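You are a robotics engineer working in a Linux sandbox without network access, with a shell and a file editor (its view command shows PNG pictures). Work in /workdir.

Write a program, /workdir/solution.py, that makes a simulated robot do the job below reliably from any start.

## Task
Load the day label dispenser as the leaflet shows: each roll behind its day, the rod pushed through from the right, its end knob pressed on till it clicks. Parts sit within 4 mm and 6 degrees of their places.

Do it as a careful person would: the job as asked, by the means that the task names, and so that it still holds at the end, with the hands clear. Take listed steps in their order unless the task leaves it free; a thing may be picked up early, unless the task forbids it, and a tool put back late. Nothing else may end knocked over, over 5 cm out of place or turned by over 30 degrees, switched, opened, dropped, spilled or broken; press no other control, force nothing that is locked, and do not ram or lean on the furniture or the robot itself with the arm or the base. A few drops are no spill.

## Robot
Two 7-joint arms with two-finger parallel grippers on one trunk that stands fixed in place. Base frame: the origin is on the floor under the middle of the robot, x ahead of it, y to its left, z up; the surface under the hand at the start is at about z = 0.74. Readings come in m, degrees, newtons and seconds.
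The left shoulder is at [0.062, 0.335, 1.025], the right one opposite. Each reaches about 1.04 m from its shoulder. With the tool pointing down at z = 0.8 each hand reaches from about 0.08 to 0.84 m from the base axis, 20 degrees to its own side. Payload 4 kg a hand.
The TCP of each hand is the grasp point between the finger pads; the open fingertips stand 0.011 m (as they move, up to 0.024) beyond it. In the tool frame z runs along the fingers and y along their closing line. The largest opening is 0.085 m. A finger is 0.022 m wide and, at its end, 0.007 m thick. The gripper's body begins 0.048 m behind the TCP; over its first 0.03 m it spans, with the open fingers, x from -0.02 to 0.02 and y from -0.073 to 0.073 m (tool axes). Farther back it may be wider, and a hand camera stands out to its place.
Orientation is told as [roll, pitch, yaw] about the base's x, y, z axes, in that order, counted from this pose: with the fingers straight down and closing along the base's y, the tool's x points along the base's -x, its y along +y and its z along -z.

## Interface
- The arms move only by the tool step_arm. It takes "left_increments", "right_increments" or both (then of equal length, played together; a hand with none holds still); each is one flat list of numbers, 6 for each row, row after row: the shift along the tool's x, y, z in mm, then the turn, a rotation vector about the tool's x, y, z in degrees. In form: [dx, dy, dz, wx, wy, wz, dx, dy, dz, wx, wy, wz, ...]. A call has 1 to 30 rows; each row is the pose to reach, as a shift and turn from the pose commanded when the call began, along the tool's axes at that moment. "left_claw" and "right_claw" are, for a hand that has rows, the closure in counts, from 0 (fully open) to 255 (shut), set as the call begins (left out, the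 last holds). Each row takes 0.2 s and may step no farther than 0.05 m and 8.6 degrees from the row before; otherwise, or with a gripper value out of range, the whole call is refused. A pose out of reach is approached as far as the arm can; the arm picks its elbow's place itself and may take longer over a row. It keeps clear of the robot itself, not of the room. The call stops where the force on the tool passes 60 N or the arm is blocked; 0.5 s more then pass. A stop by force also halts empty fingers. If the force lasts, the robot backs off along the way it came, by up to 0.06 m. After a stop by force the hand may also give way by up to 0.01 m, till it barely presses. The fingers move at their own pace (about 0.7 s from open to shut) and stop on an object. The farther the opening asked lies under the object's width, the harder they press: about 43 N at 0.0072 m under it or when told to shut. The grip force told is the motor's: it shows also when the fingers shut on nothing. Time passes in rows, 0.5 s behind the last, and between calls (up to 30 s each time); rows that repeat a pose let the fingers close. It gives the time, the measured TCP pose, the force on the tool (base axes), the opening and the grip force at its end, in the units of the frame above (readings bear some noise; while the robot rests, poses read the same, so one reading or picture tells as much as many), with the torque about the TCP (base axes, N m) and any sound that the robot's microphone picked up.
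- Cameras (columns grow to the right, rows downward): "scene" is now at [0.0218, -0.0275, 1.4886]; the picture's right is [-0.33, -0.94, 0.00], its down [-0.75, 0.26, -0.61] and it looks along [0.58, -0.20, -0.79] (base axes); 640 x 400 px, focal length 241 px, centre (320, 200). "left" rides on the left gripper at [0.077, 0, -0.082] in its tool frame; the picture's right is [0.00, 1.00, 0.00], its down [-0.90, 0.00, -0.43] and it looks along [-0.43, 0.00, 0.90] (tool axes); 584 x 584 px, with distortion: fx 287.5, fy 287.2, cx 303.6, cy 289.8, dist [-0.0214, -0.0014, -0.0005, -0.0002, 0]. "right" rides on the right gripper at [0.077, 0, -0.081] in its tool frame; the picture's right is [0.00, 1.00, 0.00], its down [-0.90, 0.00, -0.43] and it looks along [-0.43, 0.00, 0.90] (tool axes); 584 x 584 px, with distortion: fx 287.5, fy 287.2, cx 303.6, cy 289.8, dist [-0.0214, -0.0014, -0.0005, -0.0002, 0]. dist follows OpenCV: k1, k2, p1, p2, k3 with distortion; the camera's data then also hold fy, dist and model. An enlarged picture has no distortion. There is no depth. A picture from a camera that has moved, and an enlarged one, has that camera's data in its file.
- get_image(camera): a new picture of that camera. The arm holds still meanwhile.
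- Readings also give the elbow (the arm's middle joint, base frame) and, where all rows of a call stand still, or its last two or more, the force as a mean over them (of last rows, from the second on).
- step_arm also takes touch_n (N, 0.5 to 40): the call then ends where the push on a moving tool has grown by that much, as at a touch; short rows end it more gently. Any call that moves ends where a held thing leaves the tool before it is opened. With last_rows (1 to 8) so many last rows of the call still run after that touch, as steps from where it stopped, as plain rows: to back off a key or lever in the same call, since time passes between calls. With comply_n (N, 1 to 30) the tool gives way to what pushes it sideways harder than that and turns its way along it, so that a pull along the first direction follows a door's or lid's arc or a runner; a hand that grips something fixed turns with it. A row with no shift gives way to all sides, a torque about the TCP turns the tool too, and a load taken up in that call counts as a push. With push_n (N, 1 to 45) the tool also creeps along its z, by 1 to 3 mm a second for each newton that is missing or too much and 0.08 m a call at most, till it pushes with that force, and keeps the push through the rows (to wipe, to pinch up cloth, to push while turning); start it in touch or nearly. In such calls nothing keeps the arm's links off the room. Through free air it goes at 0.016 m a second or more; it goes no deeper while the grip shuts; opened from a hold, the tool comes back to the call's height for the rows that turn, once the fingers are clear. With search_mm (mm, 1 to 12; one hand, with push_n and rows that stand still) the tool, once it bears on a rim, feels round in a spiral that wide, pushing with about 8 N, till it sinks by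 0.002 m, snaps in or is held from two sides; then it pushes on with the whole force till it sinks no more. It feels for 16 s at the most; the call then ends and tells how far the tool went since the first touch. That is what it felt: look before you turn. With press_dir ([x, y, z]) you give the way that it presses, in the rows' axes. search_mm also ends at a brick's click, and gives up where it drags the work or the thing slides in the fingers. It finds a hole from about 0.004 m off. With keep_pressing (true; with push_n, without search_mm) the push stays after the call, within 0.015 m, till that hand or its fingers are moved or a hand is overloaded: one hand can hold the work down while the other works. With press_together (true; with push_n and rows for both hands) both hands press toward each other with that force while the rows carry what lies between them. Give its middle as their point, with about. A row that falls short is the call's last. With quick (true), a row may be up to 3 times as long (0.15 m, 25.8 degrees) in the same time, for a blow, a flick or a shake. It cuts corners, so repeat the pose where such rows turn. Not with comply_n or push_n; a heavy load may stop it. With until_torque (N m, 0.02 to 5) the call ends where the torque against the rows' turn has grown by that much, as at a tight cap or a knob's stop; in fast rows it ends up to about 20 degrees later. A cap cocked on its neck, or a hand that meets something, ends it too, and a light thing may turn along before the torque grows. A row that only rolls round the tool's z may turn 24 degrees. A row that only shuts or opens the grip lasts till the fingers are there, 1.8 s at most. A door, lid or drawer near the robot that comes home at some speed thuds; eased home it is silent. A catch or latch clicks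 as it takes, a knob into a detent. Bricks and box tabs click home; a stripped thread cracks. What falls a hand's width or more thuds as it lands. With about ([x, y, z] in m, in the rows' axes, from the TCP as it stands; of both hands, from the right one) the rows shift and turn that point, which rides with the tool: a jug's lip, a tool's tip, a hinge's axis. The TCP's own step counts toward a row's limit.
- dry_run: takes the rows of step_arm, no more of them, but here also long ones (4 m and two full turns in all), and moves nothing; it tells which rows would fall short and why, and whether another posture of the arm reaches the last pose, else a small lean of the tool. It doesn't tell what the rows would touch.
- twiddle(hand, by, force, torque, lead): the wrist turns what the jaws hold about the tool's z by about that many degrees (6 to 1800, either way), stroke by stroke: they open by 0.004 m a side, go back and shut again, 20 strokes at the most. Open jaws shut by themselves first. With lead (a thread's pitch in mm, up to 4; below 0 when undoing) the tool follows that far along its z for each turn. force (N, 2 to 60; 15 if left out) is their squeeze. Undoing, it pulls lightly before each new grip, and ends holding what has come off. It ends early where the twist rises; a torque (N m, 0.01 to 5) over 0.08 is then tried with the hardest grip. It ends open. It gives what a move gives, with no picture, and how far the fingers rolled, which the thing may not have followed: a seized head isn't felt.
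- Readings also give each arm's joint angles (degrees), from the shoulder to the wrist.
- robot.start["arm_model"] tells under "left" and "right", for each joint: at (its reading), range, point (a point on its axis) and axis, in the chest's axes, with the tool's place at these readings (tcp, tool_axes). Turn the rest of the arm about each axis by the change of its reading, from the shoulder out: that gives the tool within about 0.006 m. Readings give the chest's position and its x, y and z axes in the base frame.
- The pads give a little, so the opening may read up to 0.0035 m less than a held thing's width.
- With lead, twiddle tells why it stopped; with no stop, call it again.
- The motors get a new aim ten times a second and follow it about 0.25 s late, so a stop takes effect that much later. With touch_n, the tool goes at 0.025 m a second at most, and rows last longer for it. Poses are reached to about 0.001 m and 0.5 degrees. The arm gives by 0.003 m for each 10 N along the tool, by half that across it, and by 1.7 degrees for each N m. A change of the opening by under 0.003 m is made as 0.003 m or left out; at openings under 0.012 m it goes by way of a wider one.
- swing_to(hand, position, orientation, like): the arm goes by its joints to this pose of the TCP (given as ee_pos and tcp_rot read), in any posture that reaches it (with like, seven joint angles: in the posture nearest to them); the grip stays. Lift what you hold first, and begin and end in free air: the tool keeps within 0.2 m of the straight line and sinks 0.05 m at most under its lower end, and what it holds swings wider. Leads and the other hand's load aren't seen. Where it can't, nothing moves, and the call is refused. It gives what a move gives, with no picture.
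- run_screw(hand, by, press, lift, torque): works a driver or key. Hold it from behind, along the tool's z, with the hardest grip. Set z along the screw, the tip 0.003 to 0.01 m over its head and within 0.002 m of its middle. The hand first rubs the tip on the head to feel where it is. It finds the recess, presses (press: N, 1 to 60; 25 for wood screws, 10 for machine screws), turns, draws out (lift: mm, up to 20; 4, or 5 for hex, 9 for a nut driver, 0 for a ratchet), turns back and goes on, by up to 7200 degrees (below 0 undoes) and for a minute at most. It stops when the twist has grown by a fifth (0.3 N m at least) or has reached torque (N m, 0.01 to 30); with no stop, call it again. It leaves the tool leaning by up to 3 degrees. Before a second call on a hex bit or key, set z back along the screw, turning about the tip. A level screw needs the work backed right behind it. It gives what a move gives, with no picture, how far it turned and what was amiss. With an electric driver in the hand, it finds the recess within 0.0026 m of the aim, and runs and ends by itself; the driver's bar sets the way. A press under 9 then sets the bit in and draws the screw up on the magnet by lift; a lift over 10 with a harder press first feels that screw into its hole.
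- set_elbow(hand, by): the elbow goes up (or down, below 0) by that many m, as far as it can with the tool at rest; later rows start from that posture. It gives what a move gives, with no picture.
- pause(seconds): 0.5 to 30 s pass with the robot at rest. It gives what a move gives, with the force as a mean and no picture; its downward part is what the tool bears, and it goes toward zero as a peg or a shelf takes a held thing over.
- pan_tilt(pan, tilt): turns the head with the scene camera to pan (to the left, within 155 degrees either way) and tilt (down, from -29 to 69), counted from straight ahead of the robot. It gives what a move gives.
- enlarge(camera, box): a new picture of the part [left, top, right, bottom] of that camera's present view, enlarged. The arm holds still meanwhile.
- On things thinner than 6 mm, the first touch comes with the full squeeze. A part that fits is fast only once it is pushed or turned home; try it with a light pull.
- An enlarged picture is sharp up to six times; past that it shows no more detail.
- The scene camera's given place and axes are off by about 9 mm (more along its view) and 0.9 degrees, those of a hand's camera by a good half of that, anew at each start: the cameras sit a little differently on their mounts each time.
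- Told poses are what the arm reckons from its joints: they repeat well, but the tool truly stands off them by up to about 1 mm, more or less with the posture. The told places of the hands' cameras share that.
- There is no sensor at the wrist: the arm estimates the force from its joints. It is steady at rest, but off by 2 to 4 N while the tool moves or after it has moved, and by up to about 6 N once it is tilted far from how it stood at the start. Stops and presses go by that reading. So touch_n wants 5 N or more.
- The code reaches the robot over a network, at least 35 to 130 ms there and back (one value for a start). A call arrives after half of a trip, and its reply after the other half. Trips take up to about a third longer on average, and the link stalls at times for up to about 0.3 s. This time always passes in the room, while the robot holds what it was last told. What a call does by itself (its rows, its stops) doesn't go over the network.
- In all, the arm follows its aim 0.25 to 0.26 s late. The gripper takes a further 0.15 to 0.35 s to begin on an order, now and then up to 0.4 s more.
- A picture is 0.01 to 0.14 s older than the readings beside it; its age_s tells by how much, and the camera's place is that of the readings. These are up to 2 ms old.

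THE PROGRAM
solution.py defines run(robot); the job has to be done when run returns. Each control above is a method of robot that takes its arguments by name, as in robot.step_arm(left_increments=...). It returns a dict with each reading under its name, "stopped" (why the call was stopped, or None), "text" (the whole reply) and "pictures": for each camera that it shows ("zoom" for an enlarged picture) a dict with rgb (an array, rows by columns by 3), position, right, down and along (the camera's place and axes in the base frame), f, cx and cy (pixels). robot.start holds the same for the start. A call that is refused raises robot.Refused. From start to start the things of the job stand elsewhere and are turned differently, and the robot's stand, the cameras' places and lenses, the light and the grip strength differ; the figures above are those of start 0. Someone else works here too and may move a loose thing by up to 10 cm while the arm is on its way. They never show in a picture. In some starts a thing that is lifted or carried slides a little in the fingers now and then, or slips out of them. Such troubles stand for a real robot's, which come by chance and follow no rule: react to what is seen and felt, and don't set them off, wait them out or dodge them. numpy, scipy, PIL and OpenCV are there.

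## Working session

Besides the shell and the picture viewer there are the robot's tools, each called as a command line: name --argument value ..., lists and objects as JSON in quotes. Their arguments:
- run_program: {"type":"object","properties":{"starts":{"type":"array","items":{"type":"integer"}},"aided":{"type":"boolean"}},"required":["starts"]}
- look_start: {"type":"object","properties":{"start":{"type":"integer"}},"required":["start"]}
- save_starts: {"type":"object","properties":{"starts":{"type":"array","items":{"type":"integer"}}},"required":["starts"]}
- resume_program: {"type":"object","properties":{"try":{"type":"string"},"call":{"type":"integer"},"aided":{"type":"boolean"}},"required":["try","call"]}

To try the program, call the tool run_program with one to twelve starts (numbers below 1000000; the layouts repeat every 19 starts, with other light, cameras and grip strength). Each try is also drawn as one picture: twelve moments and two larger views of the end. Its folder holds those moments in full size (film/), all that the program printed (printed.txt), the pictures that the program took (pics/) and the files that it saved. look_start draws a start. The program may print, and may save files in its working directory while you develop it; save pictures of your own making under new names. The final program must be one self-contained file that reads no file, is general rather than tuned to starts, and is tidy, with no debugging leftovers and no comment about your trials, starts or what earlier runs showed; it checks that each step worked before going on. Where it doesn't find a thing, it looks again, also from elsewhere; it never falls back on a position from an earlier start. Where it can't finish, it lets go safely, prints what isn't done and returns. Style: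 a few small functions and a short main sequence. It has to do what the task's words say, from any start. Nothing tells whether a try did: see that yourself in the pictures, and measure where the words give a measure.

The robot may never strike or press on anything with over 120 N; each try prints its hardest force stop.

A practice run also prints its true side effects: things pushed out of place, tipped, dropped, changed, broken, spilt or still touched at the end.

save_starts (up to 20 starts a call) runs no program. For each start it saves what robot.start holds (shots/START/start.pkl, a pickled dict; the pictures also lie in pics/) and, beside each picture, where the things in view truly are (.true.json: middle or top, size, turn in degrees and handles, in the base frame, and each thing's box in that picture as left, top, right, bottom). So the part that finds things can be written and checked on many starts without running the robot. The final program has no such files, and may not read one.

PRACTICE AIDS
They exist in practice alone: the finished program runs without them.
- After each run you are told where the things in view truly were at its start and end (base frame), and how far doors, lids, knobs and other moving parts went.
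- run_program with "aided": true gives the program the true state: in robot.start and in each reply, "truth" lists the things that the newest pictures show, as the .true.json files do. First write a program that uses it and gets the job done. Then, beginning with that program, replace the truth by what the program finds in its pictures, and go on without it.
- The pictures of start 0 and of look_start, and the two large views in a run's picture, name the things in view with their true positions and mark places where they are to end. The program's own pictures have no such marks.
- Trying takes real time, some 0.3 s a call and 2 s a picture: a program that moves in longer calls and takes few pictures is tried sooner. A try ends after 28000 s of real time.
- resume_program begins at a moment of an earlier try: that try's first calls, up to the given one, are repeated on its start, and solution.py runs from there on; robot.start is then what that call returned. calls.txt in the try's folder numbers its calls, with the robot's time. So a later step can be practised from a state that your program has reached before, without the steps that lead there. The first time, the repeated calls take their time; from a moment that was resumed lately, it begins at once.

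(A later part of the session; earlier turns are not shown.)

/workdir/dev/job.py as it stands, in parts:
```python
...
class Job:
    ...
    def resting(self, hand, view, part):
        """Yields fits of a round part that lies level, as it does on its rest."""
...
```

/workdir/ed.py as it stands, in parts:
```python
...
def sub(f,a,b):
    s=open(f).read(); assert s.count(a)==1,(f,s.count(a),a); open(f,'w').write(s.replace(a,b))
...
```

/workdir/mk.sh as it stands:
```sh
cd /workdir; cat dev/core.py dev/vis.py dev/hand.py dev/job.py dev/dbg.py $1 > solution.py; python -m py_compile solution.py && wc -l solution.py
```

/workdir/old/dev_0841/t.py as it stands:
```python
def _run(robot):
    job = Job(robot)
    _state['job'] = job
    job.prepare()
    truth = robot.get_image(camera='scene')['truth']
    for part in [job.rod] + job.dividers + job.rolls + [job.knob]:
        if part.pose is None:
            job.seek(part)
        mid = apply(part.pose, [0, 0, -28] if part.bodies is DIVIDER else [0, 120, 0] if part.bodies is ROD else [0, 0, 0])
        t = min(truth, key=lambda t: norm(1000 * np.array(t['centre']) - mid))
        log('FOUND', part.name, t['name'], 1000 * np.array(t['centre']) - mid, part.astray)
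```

```bash
cd /workdir && cat dev/hand.py
```

```text
# ---------------------------------------------------------------- parts and grips

@dataclass(eq=False)
class Part:
    name: str
    bodies: list
    rest: np.ndarray
    seat: np.ndarray
    width: float
    play: float
    near: tuple = (0, 0)
    colour: tuple = None
    hands: tuple = ("left", "right")
    pose: np.ndarray = None
    seen: np.ndarray = None
    astray: bool = False

    def corners(self, T):
        return apply(T, np.concatenate(self.bodies))

    def lose(self):
        """Keeps its last known pose only as the place to look first."""
        self.pose, self.seen, self.astray = None, self.seen if self.pose is None else self.pose, True


@dataclass(eq=False)
class Grip:
    """A hand at H in the frame of a part at T. A usual grip is one that the part can be put in its place with."""
    hand: "Hand"
    T: np.ndarray
    H: np.ndarray
    width: float
    gape: float
    usual: bool = True
    cost: float = 0


def grasp(hand, part, lean, share=1.0):
    """The usual pose of the hand on a part; the more it leans, the less deep it goes, to keep off the part's rest."""
    if part.bodies is DIVIDER:
        return turn(y=-lean) @ turn(z=180) @ DOWN @ shift(z=26 * share - 24)
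    back, tilt, depth, room = (0, 0, 14, 30) if part.bodies is ROLL else (3.5, 25, 9, 23) if part.bodies is ROD else (3, 8, 6, 11)
    room -= ((part.width + part.play) / 2 + 7) * np.sin(np.radians(abs(lean))) + 11 * np.sin(np.radians(tilt))
    return across(hand, part.width, max(min(room, depth * share), 3), back, lean, tilt)


def across(hand, width, depth, back=0.0, lean=0.0, tilt=0.0):
    """The pose of a hand that shuts along x, its fingertips that deep and its camera to its own side."""
    return (shift(y=back * hand.side) @ turn(y=-lean) @ turn(x=-tilt * hand.side) @ turn(z=180 + 90 * hand.side)
            @ DOWN @ shift(z=depth - tips(width)))


def least_lean(hand, part, *poses):
    return next((lean for lean in range(0, 45, 3) if all(hand.reaches(T @ grasp(hand, part, lean)) for T in poses)), 45)


def usual_grips(hand, part, T, seat):
    flat = part.bodies is DIVIDER
    ends = [turn(z=0), turn(z=180)] if len(part.hands) == 2 else [turn(z=0)]
    effort = least_lean(hand, part, seat)
    for end, side, lean, share in product(ends, [0] if flat else [0, 180], range(-45, 46, 3), (1, 0.6, 0.25)):
        H = grasp(hand, part, lean, share)
        if hand.name in part.hands and (not flat or lean > -16 and hand.reaches(seat @ H)):
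            cost = effort + 40 * (1 - share) + flat * abs(lean - effort) / 3
            yield Grip(hand, T @ end @ turn(y=side), H, part.width, part.width + part.play, True, cost)


def other_grips(hand, part, T):
    """Grips on a part that has fallen: a divider by its faces or two edges, a round part across its axis or by its ends."""
    if part.bodies is DIVIDER:
        deep = {6: 0, 4.5: 1, 3: 3, 1.5: 30, 0: 60, -1.5: 90}
        jaws = [(T, shift(z=-33), 3, {-16: 0, -22: 24}, 100), (T, shift(z=-28) @ turn(x=90), 76, deep, 125)]
        jaws += [(T, shift(z=z) @ turn(z=90), 65, deep, cost) for z, cost in ((-40, 100), (-22, 110), (-55, 110))]
    else:
        jaws = [(T @ turn(y=angle), turn(x=90), part.width, {4: 0, 0: 5, -4: 20}, 100) for angle in range(0, 180, 15)]
        jaws += [(T, np.eye(4), np.ptp(part.bodies[0][:, 1]), {5: 0, -3: 10}, 125)]
    for pose, J, width, depths, cost in jaws * (part.bodies is not ROD):
        for angle, spin, depth in product(range(0, 360, 6), (0, 180), depths):
            H = J @ turn(y=angle) @ turn(z=spin) @ shift(z=depth - tips(width))
            in_the_way = abs(100 - between(H[:3, 2], DOWN[:3, 2])) / 3 if part.bodies is DIVIDER else 0
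            yield Grip(hand, pose, H, width, min(width + 14, 85), False, cost + depths[depth] + in_the_way)


def meeting(left, right):
    """How a part must be turned so that two hands on it come from above, each from its own side."""
    up, aside = -unit(left[:3, 2] + right[:3, 2] + 1e-6), unit(right[:3, 2] - left[:3, 2] + 1e-6)
    T = np.eye(4)
    T[:3, :3] = np.cross(aside, up), aside, up
    return T


# ---------------------------------------------------------------- hands

class Hand:
    def __init__(self, robot, name):
        self.robot, self.name = robot, name
        self.side = 1 if name == "left" else -1
        self.shoulder = np.array([62.0, 335.0 * self.side, 1025.0])
        self.rest = shift(380, 440 * self.side, 980) @ turn(z=180) @ DOWN
        self.other = self.part = self.grip = self.held = None
        self.heard = ""
        self.read(robot.pause(seconds=0.5))
        self.whole = View(robot.get_image(camera=name)["pictures"][name])
        self.lens = inv(self.pose) @ self.whole.told
        self.mount = np.eye(4)

    def read(self, reply):
        angles = Rotation.from_euler("xyz", reply[self.name + "_tcp_rot"], degrees=True).as_rotvec(degrees=True)
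        self.aim = self.pose = twist(np.r_[1000 * np.array(reply[self.name + "_ee_pos"]), angles]) @ DOWN
        self.opening, self.joints = 1000 * reply[self.name + "_opening"], reply[self.name + "_joint angles"]
        self.force = np.array(reply[self.name + "_wrist_force"])
        self.heard += str(reply.get("heard"))

    def clicked(self):
        return "snap" in self.heard or "click" in self.heard

    def check(self, reply):
        """Raises Slipped if the fingers have lost their part."""
        told = f"({self.name} hand): the held thing left" in str(reply["stopped"])
        if self.part and (told or 1000 * reply[self.name + "_opening"] < max(self.grip.width - 5, 1.2)):
            self.part.pose, self.part = self.pose @ self.held, None
            raise Slipped

    def reaches(self, T):
        return all(norm(apply(T, [0, 0, z]) - self.shoulder) < 715 for z in (-310, -360))

    def strain(self, T):
        """How awkward a pose is; infinite for one that the arm can't take."""
        slant, spin = between(T[:3, 2], DOWN[:3, 2]), between(T[:2, 0] + 1e-6, (T[:3, 3] - self.shoulder)[:2])
        return slant + max(spin - 120, 0) if slant < 56 and spin < 155 and self.reaches(T) else np.inf

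    def play(self, path, width=None, **options):
        """Goes through the poses, a row for each, unless it is stopped."""
        if width is not None:
            options[self.name + "_claw"] = int(np.clip(3 * (85 - width), 0, 255))
        for i in range(0, len(path), 30):
            rows = [float(v) for T in path[i:i + 30] for v in untwist(inv(self.aim) @ T)]
            reply = self.robot.step_arm(**{self.name + "_increments": rows}, **options)
            self.read(reply)
            self.check(reply)
            self.other.check(reply)
            if reply["stopped"]:
                return
            goal = path[i:i + 30][-1]
            if apart(goal, self.pose) < 2.5:
                self.aim = goal @ twist(0.3 * untwist(inv(goal) @ self.pose))

    def move(self, *poses, step=40.0, **options):
        path = []
        for last, goal in zip((self.aim,) + poses, poses):
            way = untwist(inv(last) @ goal)
            n = int(max(norm(way[:3]) / step, norm(way[3:]) / 8.0)) + 1
            path += [last @ twist(way * (i + 1) / n) for i in range(n)]
        self.play(path, **options)

    def safe_height(self):
        """The height at which the hand and what it holds pass over all that stands on the table."""
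        hang = self.pose[2, 3] - self.part.corners(self.pose @ self.held)[:, 2].min() if self.part else 0
        return TABLE + max(125, 102 + hang)

    def at(self, goal):
        return norm(untwist(inv(goal) @ self.pose)) < 5

    def cross(self, goal, **options):
        """Up, across and down to the goal; the wrist turns the way that keeps it off its stops."""
        up, over = (shift(z=max(self.safe_height() - T[2, 3], 0)) @ T for T in (self.pose, goal))
        far = norm(untwist(inv(up) @ over)[3:]) > 130 or up[1, 0] * over[1, 0] < 0 > up[0, 0] + over[0, 0]
        self.move(up, *[shift(*(up + over)[:3, 3] / 2) @ turn(z=180) @ DOWN] * bool(far), over, goal, **options)
        return self.at(goal)

    def rise(self, height):
        for _ in range(4):
            if self.pose[2, 3] < height - 5:
                self.move(shift(z=height - self.pose[2, 3]) @ self.pose)

    def unwind(self):
        """Swings the arm into an easy posture."""
        self.rise(self.safe_height() + 60)
        place = [0.5, 0.15 * self.side, 0.98] if self.part else list(self.rest[:3, 3] / 1000)
        with suppress(self.robot.Refused):
            reply = self.robot.swing_to(hand=self.name, position=place, orientation=[0, 0, 180], like=[0, 20, 0, 90, 0, 70, 0])
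            self.read(reply)
            self.check(reply)

    def travel(self, goal, **options):
        """Goes to the goal, by way of an easier posture if need be; tells whether it got there."""
        cramped = abs(self.joints[4]) > 75 or self.joints[5] < 10 or abs(self.joints[6]) > 165
        if not (cramped and self.other.at(self.other.rest)) and self.cross(goal, **options):
            return True
        log('unwind', self.name, self.joints, inv(goal) @ self.pose)
        self.unwind()
        return self.cross(goal, **options)

    def park(self):
        if not self.at(self.rest):
            self.travel(self.rest)

    def facing(self, T, distance):
        """The pose from which the camera looks along the -z of T at its origin."""
        return T @ DOWN @ shift(0.15 * distance, 0, -distance) @ shift(*-self.lens[:3, 3])

    def hover(self, target, distance, spin=180, lean=0, **options):
        """Takes the camera to where it looks down on the target, leaning as much as the reach asks."""
        axis = unit((target - self.shoulder)[1::-1] * [1, -1])
        for angle in range(lean, 60, 3):
            T = self.facing(shift(*target) @ turn(*angle * axis) @ turn(z=spin), distance)
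            T[2, 3] = max(T[2, 3], self.safe_height())
            if self.reaches(T):
                break
        self.travel(T, **options)

    def look(self, points=None, margin=10):
        """A picture from the hand's camera, enlarged round the points if any are given."""
        if points is None:
            picture = self.robot.get_image(camera=self.name)["pictures"][self.name]
        else:
            around = (points[:, None] + box(*[(-margin, margin)] * 3)).reshape(-1, 3)
            uv = self.whole.project(around, self.pose @ self.lens @ self.mount).clip(0, self.whole.size)
            half = max(np.ptp(uv, axis=0).max() / 2, 48)
            middle = ((uv.min(0) + uv.max(0)) / 2).clip(half, self.whole.size - half)
            picture = self.robot.enlarge(camera=self.name, box=[int(v) for v in np.r_[middle - half, middle + half]])["pictures"]["zoom"]
        view = View(picture, self.mount).without(gripper(self.opening), self.pose)
        return view.without(gripper(self.other.opening), self.other.pose) if self.other.part else view

    def survey(self, points=None, margin=10):
        """Like look, but without what the hand holds."""
        view = self.look(points, margin)
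        return view.without(self.part.bodies, self.pose @ self.held) if self.part else view

    def poise(self, grip):
        return self.travel(grip.T @ grip.H @ shift(z=-50), width=grip.gape)

    def seize(self, part, grip):
        """From the poise, shuts the fingers on the part; backs off again if they don't find it."""
        goal = grip.T @ grip.H
        self.move(goal @ shift(z=-35), width=grip.gape)
        self.move(goal, step=5, touch_n=8)
        log('reach', part.name, inv(goal) @ self.pose)
        if apart(self.pose, goal) < 4:
            self.play([self.aim], grip.width - 8)
            log('grip', self.opening)
            if -2 < self.opening - grip.width < (0.7 if part.bodies is KNOB and grip.usual else 1.5):
                self.part, self.grip, self.held = part, grip, inv(self.pose) @ grip.T
                return True
            self.play([self.aim], grip.gape)
        self.move(self.pose @ shift(z=-50), step=15)
        return False

    def release(self):
        self.part.pose, self.part = self.pose @ self.held, None
        self.play([self.aim], self.grip.width + 8)
        self.move(self.pose @ shift(z=-45), step=12)

    def holding(self, T):
        """The hand's pose that puts the held part at T."""
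        return T @ inv(self.held)

    def slides(self):
        """The poses that the held part may have slid to."""
        pad = self.pose @ shift(z=tips(self.grip.width) - 8)
        return [pad @ twist([x, 0, z, 0, angle, 0]) @ inv(pad) @ self.pose @ self.held
                for x in (0, -5, 5) for z in (0, -4, 4, 8, 12, 16, 20, 25) for angle in (0, -5, 5, -12, 12)]

    def feed(self, T, way, step):
        """Pushes the held part along the way to T for as long as it keeps going; gives how far short it stays."""
        before, short = np.inf, (T - self.pose @ self.held)[:3, 3] @ way
        while 0.7 < short < before - 1.5:
            self.move(self.holding(T), step=step, touch_n=7)
            before, short = short, (T - self.pose @ self.held)[:3, 3] @ way
        return short
```

```bash
cd /workdir && sed -n 1,300p dev/job.py
```

```text
# ---------------------------------------------------------------- the job

HOPS = sorted(product((0, -1.3, 1.3), repeat=2), key=norm) + [(0, -2.6), (2.6, 0), (0, 2.6), (-2.6, 0)]
VIEWPOINTS = [(-10, -230), (-10, 200), (-150, 150), (100, -300), (100, 250), (-150, -300), (-50, 0), (-50, 450), (-50, -480)]
CALIBRATION = [(-50, 0, 320, 180, 0), (-50, 90, 240, 180, 0), (-50, -90, 240, 180, 0), (-50, 0, 260, 180, 28), (-160, 0, 220, 90, 0),
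               (-50, 0, 260, 90, 28), (-50, 0, 330, 180, 0), (0, 0, 220, 270, 0), (-50, 0, 260, 270, 28)]


class Job:
    def __init__(self, robot):
        self.robot, self.dice = robot, np.random.default_rng(0)
        self.hands = self.left, self.right = Hand(robot, "left"), Hand(robot, "right")
        self.left.other, self.right.other = self.right, self.left
        self.case = Part("dispenser", CASE, TABLE_TOP, np.eye(4), 74, 11)
        self.dividers = [Part(f"divider {i + 1}", DIVIDER, STAND, shift(0, bay(i + 0.5), 76), 3, 20, (-80, -280)) for i in range(6)]
        self.rolls = [Part(f"{day} roll", ROLL, RACK, shift(0, bay(i), 35.5), 51, 20, (-140, 110), DAYS[day]) for i, day in enumerate(DAYS)]
        self.rod = Part("rod", ROD, ROD_REST, shift(0, -126, 38), 23, 16, (80, -240), None, ("right",))
        self.knob = Part("knob", KNOB, KNOB_REST, shift(0, 126, 38), 24, 11, (30, 220), DAYS["Wednesday"], ("left",))
        self.parts = self.dividers + self.rolls + [self.rod, self.knob]
        self.waiting = list(self.parts)
        self.base, self.rests = shift(580, 0, TABLE), {}

    def call(self, hand):
        """Gives the hand the table to itself."""
        if not hand.other.part:
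            hand.other.park()
        return hand

    def nearest(self, point):
        return self.call(min(self.hands, key=lambda hand: norm(point - hand.shoulder)))

    def obstacles(self, part):
        bodies = [apply(other.pose, body) for other in self.parts if other is not part and other.pose is not None for body in other.bodies]
        bodies += [apply(self.base, body) for body in CASE] + list(self.rests.values()) * part.astray
        return [ConvexHull(body) for body in [TABLE_TOP] + bodies]

    def clearing(self, hand):
        """The hand's pose that sets its part on the table where there is most room among the things."""
        corners, hulls = np.concatenate(list(self.rests.values())), self.obstacles(hand.part)[1:]
        spots = [shift(*self.dice.choice(corners, 3).mean(0)[:2], TABLE + 10) @ turn(z=180) @ DOWN for _ in range(300)]
        T = min(spots, key=lambda T: overlap(T[None, :3, 3], hulls) + 999 * (not hand.reaches(shift(z=40) @ T)))
        return shift(z=max(TABLE - hand.part.corners(T @ hand.held)[:, 2].min(), tips(hand.grip.width) - 10)) @ T

    def let_go(self):
        """Empties both hands. A loose part goes back on its rest, or onto the table if it has been off that before."""
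        for hand in sorted(self.hands, key=lambda hand: hand.part in self.waiting):
            with suppress(Slipped):
                if hand.part in self.waiting:
                    goal = self.clearing(self.call(hand)) if hand.part.astray and hand.part is not self.rod else hand.grip.T @ hand.grip.H
                    if hand.travel(shift(z=40) @ goal):
                        hand.move(goal, step=5, touch_n=7)
                if hand.part:
                    hand.release()

    # ------------------------------------------------------------ the dispenser

    def overlook(self, first, only=None):
        """Yields a hand and its view from one high place after another, beginning near the first."""
        for place in [first[:2, 3]] + [self.base[:2, 3] + offset for offset in VIEWPOINTS]:
            spot = np.r_[place + self.dice.uniform(-25, 25, 2), TABLE]
            hand = only or self.nearest(spot)
            hand.hover(spot, 440, width=None if hand.part else 85)
            yield hand, hand.survey()

    def seek_dispenser(self, only=None):
        for _, view in self.overlook(self.base, only):
            T, support = find_dispenser(view)
            log('seek D', support, T)
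            if support > 0.65:
                self.base = shift(*T[:2, 3], TABLE) @ turn(z=heading(T))
                return
        raise Unfinished("the dispenser is nowhere to be seen")

    def see_strip(self, hand):
        view = hand.survey(apply(self.base, STRIP_CORNERS))
        for part in self.dividers:
            view = view if part in self.waiting else view.without(DIVIDER, self.base @ part.seat)
        return fit_strip(view, self.base)

    def sight(self, hand, spin=180):
        """Measures the dispenser with the hand that is to work on it."""
        for _ in range(3):
            hand.hover(apply(self.base, [-51, 0, 10]), 220, spin + heading(forward(self.base)))
            T, support = self.see_strip(hand)
            log('sight', hand.name, support, T)
            if support > (0.55 if apart(T, self.base) < 2 else 0.8):
                self.base = T
                return
            self.seek_dispenser(hand)
        raise Unfinished("the dispenser can't be measured")

    def calibrate(self, hand):
        """Finds how the camera sits on the hand from views of the day strip."""
        views = []
        for x, y, distance, spin, lean in CALIBRATION:
            hand.hover(apply(self.base, [x, y, 10]), distance, spin, lean)
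            views.append(hand.look(apply(self.base, STRIP_CORNERS), 20))
        start, v = self.base, np.zeros(10)

        def misses(v):
            corners = apply(start @ twist([*v[6:9], 0, 0, v[9]]), STRIP_CORNERS)
            errors = [(view.project(corners, view.told @ twist(v[:6])) - uv).ravel() * 700 / view.f[0] for view, uv in seen]
            return np.concatenate(errors + [v[:6] / [5, 5, 8, 0.5, 0.5, 0.5], [start[2, 3] + v[8] - TABLE]])

        for _ in range(2):
            fits = (fit_strip(view, self.base, (10, 10, 10, 1, 1, 3)) for view in views)
            fits = [found if found[1] > 0.9 else find_dispenser(view) for view, found in zip(views, fits)]
            seen = [(view, view.project(apply(T, STRIP_CORNERS))) for view, (T, support) in zip(views, fits) if support > 0.85]
            v = least_squares(misses, v, loss="soft_l1").x
            hand.mount, self.base = twist(v[:6]), start @ twist([*v[6:9], 0, 0, v[9]])
            for view in views:
                view.pose = view.told @ hand.mount
            log('mount', hand.name, v, len(seen), misses(v).std())
        return len(seen) > 5 and misses(v).std() < 2.5

    def prepare(self):
        T, support = best(find_dispenser(View(self.robot.start["pictures"][hand.name])) for hand in self.hands)
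        for hand in self.hands:
            hand.unwind()
        if support > 0.65:
            self.base = shift(*T[:2, 3], TABLE) @ turn(z=heading(T))
        else:
            self.seek_dispenser()
        for hand in self.hands:
            if not (self.calibrate(self.call(hand)) or self.seek_dispenser(hand) or self.calibrate(hand)):
                raise Unfinished("the cameras can't be calibrated")
        for part in [self.rod] + self.dividers + self.rolls + [self.knob]:
            if part.pose is None:
                self.seek(part)

    def hold_case(self, hand, y, *goals):
        """Grips the dispenser across its walls, so that the arm also reaches it at the goals."""
        ways = (shift(0, y, 20) @ across(hand, 74, 0, tilt=tilt) for tilt in (0, 10, 20, 30))
        H = min(ways, key=lambda H: min(max(hand.strain(T @ H) for T in (self.base, *goals)), 999 + H[2, 2]))
        grip = Grip(hand, self.base, H, 74, 85)
        return hand.poise(grip) and hand.seize(self.case, grip)

    def align(self):
        """Turns the dispenser to face the robot, and so that the rod's own rest is out of the rod's way."""
        saddles = apply(self.rod.pose, [[0, 40, 0], [0, 207, 0]])

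        def clear(T, margin):
            return all(abs(x) > margin or not -430 < y < -110 for x, y, _ in apply(inv(T), saddles))

        for _ in range(3):
            if abs(heading(self.base)) < 90 and clear(self.base, 33):
                return
            goals = [forward(self.base) @ turn(z=angle) for angle in sorted(range(-24, 25), key=abs)]
            goal = next((T for T in goals if clear(T, 38)), goals[0])
            log('align', self.base, goal)
            hand = self.nearest(self.base[:3, 3])
            self.sight(hand)
            with suppress(Slipped):
                if self.hold_case(hand, 0, goal):
                    if abs(heading(self.base)) > 90:
                        hand.cross(hand.holding(shift(z=30) @ goal), step=10)
                        hand.feed(goal, DOWN[:3, 2], 2)
                    else:
                        hand.move(*(hand.holding(self.base @ twist(untwist(inv(self.base) @ goal) * t)) for t in np.arange(1, 9) / 8))
                    self.base = hand.pose @ hand.held
                    hand.release()
            self.sight(hand)

    # ------------------------------------------------------------ finding the parts

    def vacant(self, T):
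        """Whether no part is known to be at T."""
        return all(part.pose is None or apart(part.pose, T) > 14 for part in self.parts)

    def spot_dividers(self, hand, view, parts):
        """Looks into the stand; for dividers that have never left it, also from above either end."""
        for stand, along in product(find_stand(view), (0, -80, 80)):
            if along:
                if all(part.astray for part in parts):
                    return
                hand.hover(apply(stand, [0, along, 0]), 400)
            close = hand.survey(apply(stand, box((-35, 35), (-145, 145), (0, 84))))
            fits = [measure(close, parts[-1], [stand @ shift(x, y + dy, 74) for x in (-14, -7, 0, 7) for dy in range(0, 42, 3)], LEVEL)
                    for y in range(105, -148, -42)]
            log('dividers', [(T[:2, 3], q) for T, q in fits])
            for T, support in fits:
                if parts and support > 0.7 and self.vacant(T):
                    part = parts.pop(0)
                    part.pose, part.astray = T, False

    def resting(self, hand, view, part):
        """Yields fits of a round part that lies level, as it does on its rest."""
        width, height, yaws = ((24, 27, range(0, 360, 2)) if part is self.rod else (24, 20, range(0, 360, 15)) if part is self.knob else
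                               (48, 33.5, range(-90, 90, 15)))
        for height in [height, 11.5] if part is self.rod else [height]:
            for spot in find_patches(likeness(plan(view, height), part.colour), width):
                spot = spot @ shift(z=height)
                T, _ = best_fit(view, part.bodies, [spot @ turn(z=yaw) for yaw in yaws], LEVEL)
                close = hand.survey(np.r_[part.corners(T), part.corners(spot)])
                if part is self.rod:
                    guesses = [T @ shift(x, y) @ turn(z=yaw) for x in (-3, 0, 3) for y in (-4, 0, 4) for yaw in np.arange(-3, 3.1, 0.5)]
                else:
                    guesses = [T] + [spot @ shift(x, y) @ turn(z=yaw) for x, y in product(range(-12, 13, 4), repeat=2) for yaw in yaws]
                yield measure(close, part, [best_fit(close, part.bodies, guesses, LEVEL)[0]], LEVEL)

    def fallen(self, hand, view, part):
        """Yields fits of a part that lies any way up."""
        for other in self.parts:
            if other.pose is not None and other.colour == part.colour and part.bodies is not DIVIDER:
                view = view.without(other.bodies, other.pose)
        for guesses in find_strays(view, part):
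            close = hand.survey(part.corners(guesses[0]), 20)
            fits = (measure(close, part, [guess], FREE) for guess in guesses)
            yield from sorted((found for found in fits if part.bodies is not DIVIDER or abs(facing(view, found[0])) > 0.4), key=lambda found: -found[1])[:1]

    def likeliest(self, view, part, fits):
        """The first sure fit, or else the best, among those that no other part accounts for."""
        found = []
        for T, support in fits:
            log('spot', part.name, support, T)
            if self.vacant(T) and (part.bodies is not ROLL or colour_at(view, T) == part.colour):
                found.append((T, support))
                if support > 0.86:
                    break
        return best(found)

    def study(self, hand, part, T):
        """Measures a fallen part from two sides."""
        middle, views = part.corners(T).mean(0), []
        ray = unit(middle - hand.pose[:3, 3])
        for aside in (-45, 45):
            hand.hover(middle + [0.5 * aside, aside, 0], 190)
            view = hand.survey(part.corners(T), 20)
            for other in self.parts:
                if other.pose is not None and other.corners(other.pose)[:, 2].max() > middle[2] + 10:
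                    view = view.without(other.bodies, other.pose)
            views.append(view)
        return measure_fallen(views, part, T, ray)

    def seek(self, wanted):
        """Looks about until it knows where the wanted part is, and notes the others of its kind on the way."""
        usual = forward(self.base) @ shift(*wanted.near)
        for tried, (hand, view) in enumerate(self.overlook(usual if wanted.seen is None else wanted.seen)):
            missing = [part for part in self.waiting if part.bodies is wanted.bodies and part.pose is None]
            beside = view.without(DISPENSER, self.base)
            if wanted.bodies is DIVIDER:
                self.spot_dividers(hand, beside, sorted(missing, key=lambda part: part.astray))
            for part in missing:
                if not (part.astray or part.bodies is DIVIDER):
                    T, support = self.likeliest(view, part, self.resting(hand, beside, part))
                    part.pose = upright(T) if support > 0.78 else None
            if wanted.pose is None and (wanted.astray or tried > 3):
                fits = self.resting(hand, beside, wanted) if wanted is self.rod else self.fallen(hand, view.without(MARKINGS, self.base), wanted)
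                T, support = self.likeliest(view, wanted, fits)
                if support > 0.6:
                    T, support = self.study(hand, wanted, T)
                    log('study', wanted.name, support, T)
                    wanted.pose, wanted.astray = T if support > 0.68 else None, True
            if wanted.pose is not None:
                self.rests.update({part: apply(part.pose, part.rest) for part in missing if part.pose is not None and not part.astray})
                return
        raise Unfinished(f"the {wanted.name} is nowhere to be seen")

    # ------------------------------------------------------------ taking them up

    def grips(self, hand, part, T):
        """A hand's grips on the part; the unusual ones are worth less if the other hand can't finish the work."""
        grips = list(usual_grips(hand, part, T, self.base @ part.seat))
        if part.astray:
            detour = 0 if any(usual_grips(hand.other, part, T, self.base @ part.seat)) else 60
            grips += [replace(grip, cost=grip.cost + detour) for grip in other_grips(hand, part, T)]
        return grips

    def choose(self, part, failed):
        """The easiest grip on the part that has room and is unlike those that failed."""
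        hulls, T = self.obstacles(part), part.pose if part.bodies is DIVIDER else upright(part.pose)
        grips = [grip for hand in self.hands for grip in self.grips(hand, part, T)]
        for grip in grips:
            G = grip.T @ grip.H
            grip.cost += grip.hand.strain(G) + norm(G[:3, 3] - grip.hand.shoulder) / 100
            grip.cost += 40 * sum(abs(G[:3, 1] @ F[:3, 1]) > 0.9 and G[:3, 2] @ F[:3, 2] > 0.98 and apart(G, F) < 12 for F in failed)
        grips.sort(key=lambda grip: grip.cost)
        return next((grip for grip in grips if grip.cost < np.inf and has_room(grip.T @ grip.H, grip, hulls)), None)

    def refine(self, hand, part, T, slack):
        """Measures a part closely from the poise."""
        guesses = [T @ twist([x, y, 0, 0, 0, angle]) for x in (0, -4, 4) for y in (0, -2, 2, -4, 4, -6, 6) for angle in (0, -4, 4)]
        return measure(hand.look(part.corners(T)), part, guesses, slack)

    def dislodge(self, part):
        """Draws a divider that lies awkwardly down its slope and toward free room with the fingertips."""
        T = part.pose
        normal = T[:3, 1] * np.sign(T[2, 1])
        if part.bodies is DIVIDER and normal[2] > 0.7:
            points, hulls = apply(T, filled(DIVIDER)), self.obstacles(part)
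            gain = 2 * normal + 0.2 * unit(self.base[:3, 3] - T[:3, 3]) + self.dice.normal(0, 0.1, 3)
            inside = (np.abs(apply(inv(self.base), points.mean(0))[:2]) < (30, 107)).all()
            way = max(((self.base @ turn(z=angle))[:3, 1] for angle in range(0, 360, 180 if inside else 10)),
                      key=lambda way: gain @ way - sum(np.clip(overlap(points + far * way, hulls) / 6, 0, 1) for far in (8, 20, 40, 60)))
            spot = apply(T, [0, 0, -26]) + 12 * np.cross(normal, np.cross(way, normal))
            hand = self.nearest(spot)
            H = next(H for H in (shift(*spot) @ turn(y=-lean) @ turn(z=180) @ DOWN @ shift(z=-tips(0)) for lean in range(0, 90, 5)) if hand.reaches(H))
            if hand.travel(shift(z=20) @ H, width=12):
```

```bash
cd /workdir && sed -n 300,600p dev/job.py; cat dev/dbg.py; cat dev/drop.py dev/t.py
```

```text
            if hand.travel(shift(z=20) @ H, width=12):
                hand.move(shift(z=-10) @ H, step=3, touch_n=6)
                log('drag', inv(H) @ hand.pose, way)
                hand.move(shift(*50 * way) @ hand.pose, step=3, push_n=7)
                log('dragged', inv(H) @ hand.pose)
                hand.move(shift(z=30) @ hand.pose)
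                self.sight(hand)

    def take(self, part, grip):
        """From the poise, makes sure where a part on its rest is, and grips it."""
        hand = grip.hand
        if not part.astray:
            T, support = self.refine(hand, part, grip.T, (4, 4, 1, 0, 0, 4))
            log('hover', part.name, hand.name, grip.width, grip.cost, support, T, inv(grip.T) @ T)
            if support < 0.7:
                for other in self.waiting:
                    other.pose = None if other.bodies is part.bodies and other is not part else other.pose
                return False
            grip.T = part.pose = T
        return hand.seize(part, grip)

    def pick(self, part):
        """Takes the part up in a usual grip and gives the hand that holds it."""
        failed, sighted = [], None
        for _ in range(9):
            if part.pose is None:
                self.seek(part)
            grip = self.choose(part, failed)
            log('choose', part.name, part.astray, grip and (grip.hand.name, grip.width, grip.cost), part.pose)
            if grip:
                hand = self.call(grip.hand)
                if hand is not sighted and grip.usual:
                    self.sight(sighted := hand, self.spin(hand, part))
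                if not hand.poise(grip):
                    failed += [grip.T @ grip.H] * 2
                    continue
                if self.take(part, grip):
                    hand.move(shift(z=20) @ hand.pose, step=8)
                    for _ in range(3 if part.bodies is DIVIDER or grip.width == part.width and abs(grip.H[1, 1]) < 0.5 else 0):
                        hand = hand if hand.grip.usual else self.pass_over(hand)
                    if hand.grip.usual:
                        if hand is not sighted:
                            self.sight(self.call(hand), self.spin(hand, part))
                        return hand
                    self.let_go()
                    part.lose()
                    continue
                failed.append(grip.T @ grip.H)
            self.dislodge(part)
            part.lose()
        raise Unfinished(f"the {part.name} can't be picked up")

    def spin(self, hand, part):
        return 180 if part.bodies is DIVIDER or part is self.rod else 180 + 90 * hand.side

    def pass_over(self, giver):
        """The other hand takes the part over in a better grip; gives the hand that holds it then."""
        taker, part = giver.other, giver.part
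        giver.move(shift(z=max(giver.safe_height() - giver.pose[2, 3], 0)) @ giver.pose)
        if giver.grip.width > 10:
            self.adopt(giver, *measure(giver.look(part.corners(giver.pose @ giver.held), 20), part, giver.slides(), (3, 3, 3, 4, 4, 4)))
        own, place = inv(giver.held), shift(min(self.base[0, 3], 600), np.clip(self.base[1, 3], -50, 50), TABLE + 165)
        place = place @ turn(z=self.dice.uniform(-15, 15))
        hulls = [ConvexHull(apply(own, body)) for body in gripper(giver.grip.width) + [CAMERA]]
        plans = []
        for grip in self.grips(taker, part, np.eye(4)):
            T = place @ meeting(*[own, grip.T @ grip.H][::giver.side])
            plans.append((grip.cost + giver.strain(T @ own) + taker.strain(T @ grip.T @ grip.H)
                          + abs(90 - between(own[:3, 2], (grip.T @ grip.H)[:3, 2])) * 2, T, grip))
        for cost, T, grip in sorted(plans, key=lambda plan: plan[0]):
            if cost < np.inf and has_room(grip.T @ grip.H, grip, hulls):
                there = self.call(giver).travel(T @ own)
                grip.T = giver.pose @ giver.held @ grip.T
                if not (there and taker.poise(grip)):
                    return giver
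                if part.bodies is not DIVIDER:
                    found, support = self.refine(taker, part, grip.T, FREE)
                    grip.T = found if support > 0.75 else grip.T
                log('pass', cost, grip.width, grip.usual)
                if not taker.seize(part, grip):
                    return giver
                giver.release()
                return taker
        log('no pass')
        return giver

    # ------------------------------------------------------------ putting them in

    def adopt(self, hand, T, support):
        log('held', hand.part.name, support, hand.opening, inv(hand.pose @ hand.held) @ T)
        if support > 0.55:
            hand.held = inv(hand.pose) @ T
        return bool(support > 0.55)

    def regard(self, hand, doubt=False):
        """Measures how the part sits in the fingers."""
        if hand.part.bodies is not DIVIDER:
            hand.held = DOWN @ upright(DOWN @ hand.held)
        part, T = hand.part, hand.pose @ hand.held
        if part.bodies is DIVIDER:
            view = hand.look(apply(T, DIVIDER_EDGE[0]), 30)
            found, support = fit_held_divider(view, T)
            if doubt or support < 0.7 or apart(found, T) > 1.3:
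                log('doubt', support, inv(T) @ found)
                other = hand.other
                other.travel(other.facing(shift(*T[:3, 3]) @ turn(z=heading(self.base) + 20 * other.side) @ turn(x=-50 * other.side)
                                          @ turn(z=180 + 90 * other.side), 330))
                self.adopt(hand, *measure(other.look(part.corners(T), 30), part, hand.slides(), (4, 0.3, 4, 0.3, 5, 0.3)))
                other.park()
                found, support = fit_held_divider(view, hand.pose @ hand.held)
            return self.adopt(hand, found, support) or doubt
        view = hand.look(part.corners(T), 15)
        if part is self.rod:
            return self.adopt(hand, *fit_held_rod(view, hand.look(apply(T, [[0, 253, 0]]), 40), T))
        return self.adopt(hand, *measure(view, part, hand.slides(), (0.5, 4, 4, 4, 0, 0.5)))

    def seat_for(self, hand, *also):
        """Where the held part belongs, a round one rolled about its axis as the arm's reach asks."""
        part, seat = hand.part, self.base @ hand.part.seat
        if part.bodies is DIVIDER:
            return seat
        wanted = seat @ grasp(hand, part, least_lean(hand, part, seat, *also))
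        return seat @ turn(y=untwist(inv(seat) @ wanted @ hand.held)[4])

    def lower(self, hand):
        """Feels for the mouth of the slot or bay, and lets the part down into it."""
        part, down, seat = hand.part, DOWN[:3, 2], self.seat_for(hand)
        above, entry = (25, 15) if part.bodies is DIVIDER else (82, 68)
        if part.bodies is ROLL:
            fingertips = apply(inv(self.base) @ hand.holding(seat), box((-11, 11), (-32, 32), [tips(part.width)]))
            seat = shift(z=max(32.5 - fingertips[:, 2].min(), 0)) @ seat
        hand.move(hand.holding(shift(z=above + 12) @ seat), step=15)
        hand.feed(shift(z=above) @ seat, down, 4)
        for hop in HOPS:
            aim = shift(*self.base[:3, :2] @ hop) @ seat
            hand.move(hand.holding(shift(z=above) @ aim))
            short = hand.feed(shift(z=entry) @ aim, down, 2)
            log('hop', hop, short)
            if short < 2:
                short = hand.feed(aim, down, 4)
                log('lower', part.name, short, inv(self.base @ part.seat) @ hand.pose @ hand.held)
                return short < (10 if part.bodies is DIVIDER else 45)
        return False

    def load(self, part):
        hand, above = self.pick(part), shift(z=50 if part.bodies is DIVIDER else 92)
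        for tried in range(3):
            there = hand.travel(hand.holding(above @ self.seat_for(hand)))
            T, support = self.see_strip(hand)
            log('strip', support, inv(self.base) @ T)
            if tried or support < 0.5 or apart(T, self.base) > 3:
                self.sight(hand, self.spin(hand, part))
                there = hand.travel(hand.holding(above @ self.seat_for(hand)))
            if there and self.regard(hand, tried or part.astray) and self.lower(hand):
                hand.release()
                return

    def in_place(self, part):
        """Looks whether a part sits where it belongs."""
        seat = self.base @ part.seat
        hand = min(self.hands, key=lambda hand: apart(hand.pose, seat))
        aside = -15 if part.bodies is DIVIDER else 0
        self.call(hand).hover(apply(seat, [-20, aside, 0]), 150, self.spin(hand, part) + heading(self.base))
        view = hand.look(part.corners(seat), 20)
        heights, slack = ((0, 10, 20), 4) if part.bodies is DIVIDER else ([0], 0)
        T, support = measure(view, part, [seat @ shift(x, y, z) for x in (0, -3, 3) for y in (0, -1.5, 1.5) for z in heights], (3, 2, slack, 2, 0, 2))
        log('check', part.name, support, inv(seat) @ T)
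        return support > 0.55 and apart(T, seat) < 5 and (part.bodies is not ROLL or printed(view, T))

    def thread(self, rod):
        """Pushes the rod through from the right, while the left hand holds the dispenser."""
        hand, way = self.pick(rod), self.base[:3, 1]
        lane = self.base @ rod.seat @ shift(y=-270)
        if not (hand.travel(hand.holding(shift(*self.base[:3, :3] @ [24, -270, 10]) @ self.seat_for(hand, lane)))
                and self.hold_case(self.left, 113) and self.regard(hand)):
            return False
        bush = self.base @ shift(0, -113, 38)
        guesses = [bush @ shift(x, 0, z) for x in range(-9, 10, 3) for z in range(-6, 7, 3)]
        T, support = best_fit(hand.survey(apply(bush, BUSH[0]), 15), BUSH, guesses, (3, 0, 3, 0, 0, 0), 1)
        log('bush', support, inv(bush) @ T)
        if support < 0.6:
            return False
        seat = shift(*(T - bush)[:3, 3]) @ self.seat_for(hand, lane)
        outside = hand.holding(shift(*-248 * way) @ seat)
        hand.move(outside, step=10)
        short = 228 + hand.feed(shift(*-228 * way) @ seat, way, 1.5)
        for x, z in HOPS:
            steer = T @ turn(x=np.degrees(z / max(240 - short, 60)), z=np.degrees(x / max(240 - short, 60))) @ inv(T)
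            if x or z:
                hand.move(hand.holding(steer @ shift(*-(short + 9) * way) @ seat), step=5)
            short = hand.feed(steer @ seat, way, 4)
            log('rod', (x, z), short)
            if short < 2:
                hand.move(shift(*10 * way) @ hand.pose, step=2, touch_n=6)
                log('home', inv(seat) @ hand.pose @ hand.held)
                hand.release()
                return True
        hand.move(outside, step=10)
        return False

    def pinch(self, way, distance):
        """Moves both hands toward each other along the way."""
        reply = self.robot.step_arm(**{hand.name + "_increments": [*map(float, way @ hand.pose[:3, :3] * hand.side * distance), 0, 0, 0]
                                       for hand in self.hands})
        for hand in self.hands:
            hand.read(reply)

    def press(self, way):
        """Squeezes knob and rod together till the knob clicks, then eases off."""
        hand, steps = self.left, 0
        while steps < 25 and -hand.force @ way < 40 and not hand.clicked():
            self.pinch(way, 1.5)
            steps += 1
        log('press', steps, hand.force @ way, hand.clicked())
        while steps and -hand.force @ way > 3:
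            self.pinch(way, -1.5)
            steps -= 1
        log('eased', steps, hand.force @ way)

    def cap(self, knob):
        """Presses the knob on from the left, while the shut right hand backs the rod."""
        hand, way = self.pick(knob), -self.base[:3, 1]
        head = self.base @ self.rod.seat
        behind = head @ across(self.right, 0, 5, 25, least_lean(self.right, self.rod, head), 25)
        outside = hand.holding(shift(*-30 * way) @ self.seat_for(hand))
        if not (hand.travel(outside) and self.right.travel(shift(*25 * way) @ behind, width=0)):
            return False
        self.right.move(behind, step=3, touch_n=7)
        log('behind', inv(behind) @ self.right.pose)
        hand.heard = ""
        for x, z in HOPS * self.regard(hand):
            aim = shift(*self.base[:3, :3] @ [x, 0, z]) @ self.seat_for(hand)
            hand.move(hand.holding(shift(*-20 * way) @ aim), step=5)
            short = hand.feed(aim, way, 1.5)
            log('touch', (x, z), short)
            if short < 8:
                self.press(way)
                break
        if hand.clicked():
            hand.release()
        else:
            hand.move(outside, step=5)
        self.right.move(shift(*15 * way) @ behind, step=5)
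        self.sight(self.call(hand), self.spin(hand, knob))
        return hand.clicked() and self.in_place(knob)

    def mount(self, part, step):
        """Repeats a step until its part is in place."""
        for _ in range(6):
            done = False
            with suppress(Slipped):
                done = step(part)
            self.let_go()
            if done or step == self.load and self.in_place(part):
                part.pose = self.base @ part.seat
                self.waiting.remove(part)
                return
            part.lose()
        raise Unfinished(f"the {part.name} doesn't go into its place")


def run(robot):
    job = Job(robot)
    _state['job'] = job
    try:
        job.prepare()
        job.align()
        _keep(job)
        for part in job.dividers + job.rolls:
            job.mount(part, job.load)
            _keep(job)
        job.mount(job.rod, job.thread)
        _keep(job)
        job.mount(job.knob, job.cap)
    except (Unfinished, robot.Refused) as reason:
        job.let_go()
        print(f"Stopped: {reason}. Not in place: {', '.join(part.name for part in job.waiting)}.")
    for hand in job.hands:
        hand.park()


# ---- development only
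_state = {'reply': None, 'n': 0}


def _fmt(v):
    if isinstance(v, np.ndarray) and v.shape == (4, 4):
        return _fmt(untwist(v))
    if isinstance(v, (np.ndarray, list, tuple)):
        return '[' + ' '.join(_fmt(x) for x in v) + ']'
    if isinstance(v, (float, np.floating)):
        return f'{v:.2f}' if abs(v) < 1.5 else f'{v:.1f}'
    return str(v)


_logfile = open('log.txt', 'w')


def log(*a):
    print(_state['n'], *map(_fmt, a), file=_logfile, flush=True)


class _Spy:
    def __init__(self, robot):
        self.robot, self.start, self.Refused = robot, robot.start, robot.Refused
        self.last = {}

    def __getattr__(self, name):
        def call(**k):
            r = getattr(self.robot, name)(**k)
            _state['n'] += 1
            if r.get('stopped') and ('touch_n' not in k or 'touch' not in r['stopped'] and 'force' not in r['stopped']):
                log('STOP', name, r['stopped'][:200])
            for line in r['text'].splitlines():
                if any(w in line.lower() for w in ('sound', 'click', 'thud', 'heard')):
                    log('SOUND', line[:200])
            _watch(r)
            if name in ('enlarge', 'get_image') and r.get('truth'):
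                print(_state['n'], [(t['name'], t['centre'], t['yaw'], t['tilt']) for t in r['truth']], file=_truthfile, flush=True)
            return r
        return call


_truthfile = open('truth.txt', 'w')
_run = run


def run(robot):
    _run(_Spy(robot))


def _keep(job):
    import pickle
    state = dict(base=job.base, mounts=[h.mount for h in job.hands], poses=[p.pose for p in job.parts],
                 waiting=[job.parts.index(p) for p in job.waiting], rests=[job.rests.get(p) for p in job.parts])
    pickle.dump(state, open(f"state{_state['n']:03d}.pkl", 'wb'))


def _restore(robot, path):
    import pickle
    state = pickle.load(open(path, 'rb'))
    job = _state['job'] = Job(robot)
    job.base, job.waiting = state['base'], [job.parts[i] for i in state['waiting']]
    for h, m in zip(job.hands, state['mounts']):
        h.mount = m
    for p, T in zip(job.parts, state['poses']):
        p.pose = T
    job.rests = {p: r for p, r in zip(job.parts, state['rests']) if r is not None}
    return job


def _watch(r):
    job = _state.get('job')
    for hand in job.hands if job and r.get('truth') and 'left_ee_pos' in r else ():
        if hand.part:
            probe = copy(hand)
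            probe.read(r)
            T = probe.pose @ hand.held
            mid = apply(T, [0, 0, -28] if hand.part.bodies is DIVIDER else [0, 120, 0] if hand.part.bodies is ROD else [0, 0, 0])
            kind = {'divider': 'roll divider', 'rod': 'dispenser rod', 'dispenser': 'xx'}.get(hand.part.name.split()[0], hand.part.name.lower().split()[0])
            near = [t for t in r['truth'] if kind in t['name'] and 'pad' not in t['name'] and 'rest' not in t['name']]
            if near:
                t = min(near, key=lambda t: norm(1000 * np.array(t['centre']) - mid))
                off = 1000 * np.array(t['centre']) - mid
                last = _state.get(hand.name, np.zeros(3))
                if norm(off) > 4 and norm(off - last) > 3:
                    log('TRUE', hand.part.name, 'off', off, 'at', 1000 * np.array(t['centre']), t['yaw'], t['tilt'], probe.opening)
                _state[hand.name] = off


_play = Hand.play
_dice = np.random.default_rng()
_armed = set()


def _dropping(self, path, width=None, **options):
    part = self.part
    if part and part.name in _armed and len(path) > 5 and not options and apart(path[-1], path[0]) > 60:
        _armed.discard(part.name)
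        k = min(int(_dice.integers(1, 19)), len(path))
        _play(self, path[:k])
        T, grip = self.pose @ self.held, self.grip
        self.part = None
        _play(self, path[k:k + 4] or [self.aim], grip.width + 9)
        _play(self, [self.aim], max(grip.width - 8, 0))
        log('DROP', part.name, k, len(path), T)
        part.pose = T
        raise Slipped
    _play(self, path, width, **options)


Hand.play = _dropping
_mount = Job.mount


def _mounting(self, part, step):
    if _dice.random() < CHANCE['d' if part.bodies is DIVIDER else 'r' if part.bodies is ROLL else part.name]:
        _armed.add(part.name)
    n = _state['n']
    try:
        _mount(self, part, step)
        log('MOUNTED', part.name, _state['n'] - n)
    except Unfinished as e:
        log('GAVEUP', part.name, _state['n'] - n, e)
        self.let_go()
        self.waiting.remove(part)
        _state['gave'] = _state.get('gave', 0) + 1
        if _state['gave'] > 1:
            raise


Job.mount = _mounting
CHANCE = dict(d=0.3, r=0.3, rod=0.3, knob=0.2)


def _watch(r):
    job = _state.get('job')
    if job and r.get('truth') and 'left_ee_pos' in r:
        ps = []
        for h in job.hands:
            p = copy(h); p.read(r); ps.append(np.r_[apply(inv(job.base), p.pose[:3, 3]), p.opening, (np.array(r[h.name + '_wrist_force']) @ job.base[:3, :3])[1]])
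        out = [apply(inv(job.base), 1000 * np.array(t['centre'])) for t in r['truth'] if t['name'] in ('dispenser rod', 'end knob', 'label dispenser')]
        log('w', ps, out)


def run(robot):
    job = _restore(_Spy(robot), STATE)
    job.thread(job.rod)
    job.let_go()
    job.rod.pose = job.base @ job.rod.seat
    job.waiting.remove(job.rod)
    log('cap', job.cap(job.knob))
    job.let_go()
    job.sight(job.left, 270)
    job.in_place(job.knob)
STATE = '/workdir/runs/030_start11/state332.pkl'
```

```bash
cd /workdir && cat ed.py && cat > e_x.py <<'EOF'
from ed import *
sub(J, '''    def resting(self, hand, view, part):
        """Yields fits of a round part that lies level, as it does on its rest."""''', '''    def resting(self, hand, view, part, *lower):
        """Yields fits of a round part that lies level, at the height of its rest or at the lower ones."""''')
sub(J, "for height in [height, 11.5] if part is self.rod else [height]:", "for height in (height, *lower):")
sub(J, "fits = self.resting(hand, beside, wanted) if wanted is self.rod", "fits = self.resting(hand, beside, wanted, 11.5) if wanted is self.rod")
EOF
python e_x.py && sh mk.sh
```

```text
J='/workdir/dev/job.py'; H='/workdir/dev/hand.py'; V='/workdir/dev/vis.py'; C='/workdir/dev/core.py'; G='/workdir/dev/dbg.py'
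def sub(f,a,b):
    s=open(f).read(); assert s.count(a)==1,(f,s.count(a),a); open(f,'w').write(s.replace(a,b))
def span(f,a,b,new):
    s=open(f).read(); i=s.index(a); j=s.index(b,i) if b else len(s); open(f,'w').write(s[:i]+new+s[j:])
1419 solution.py
```

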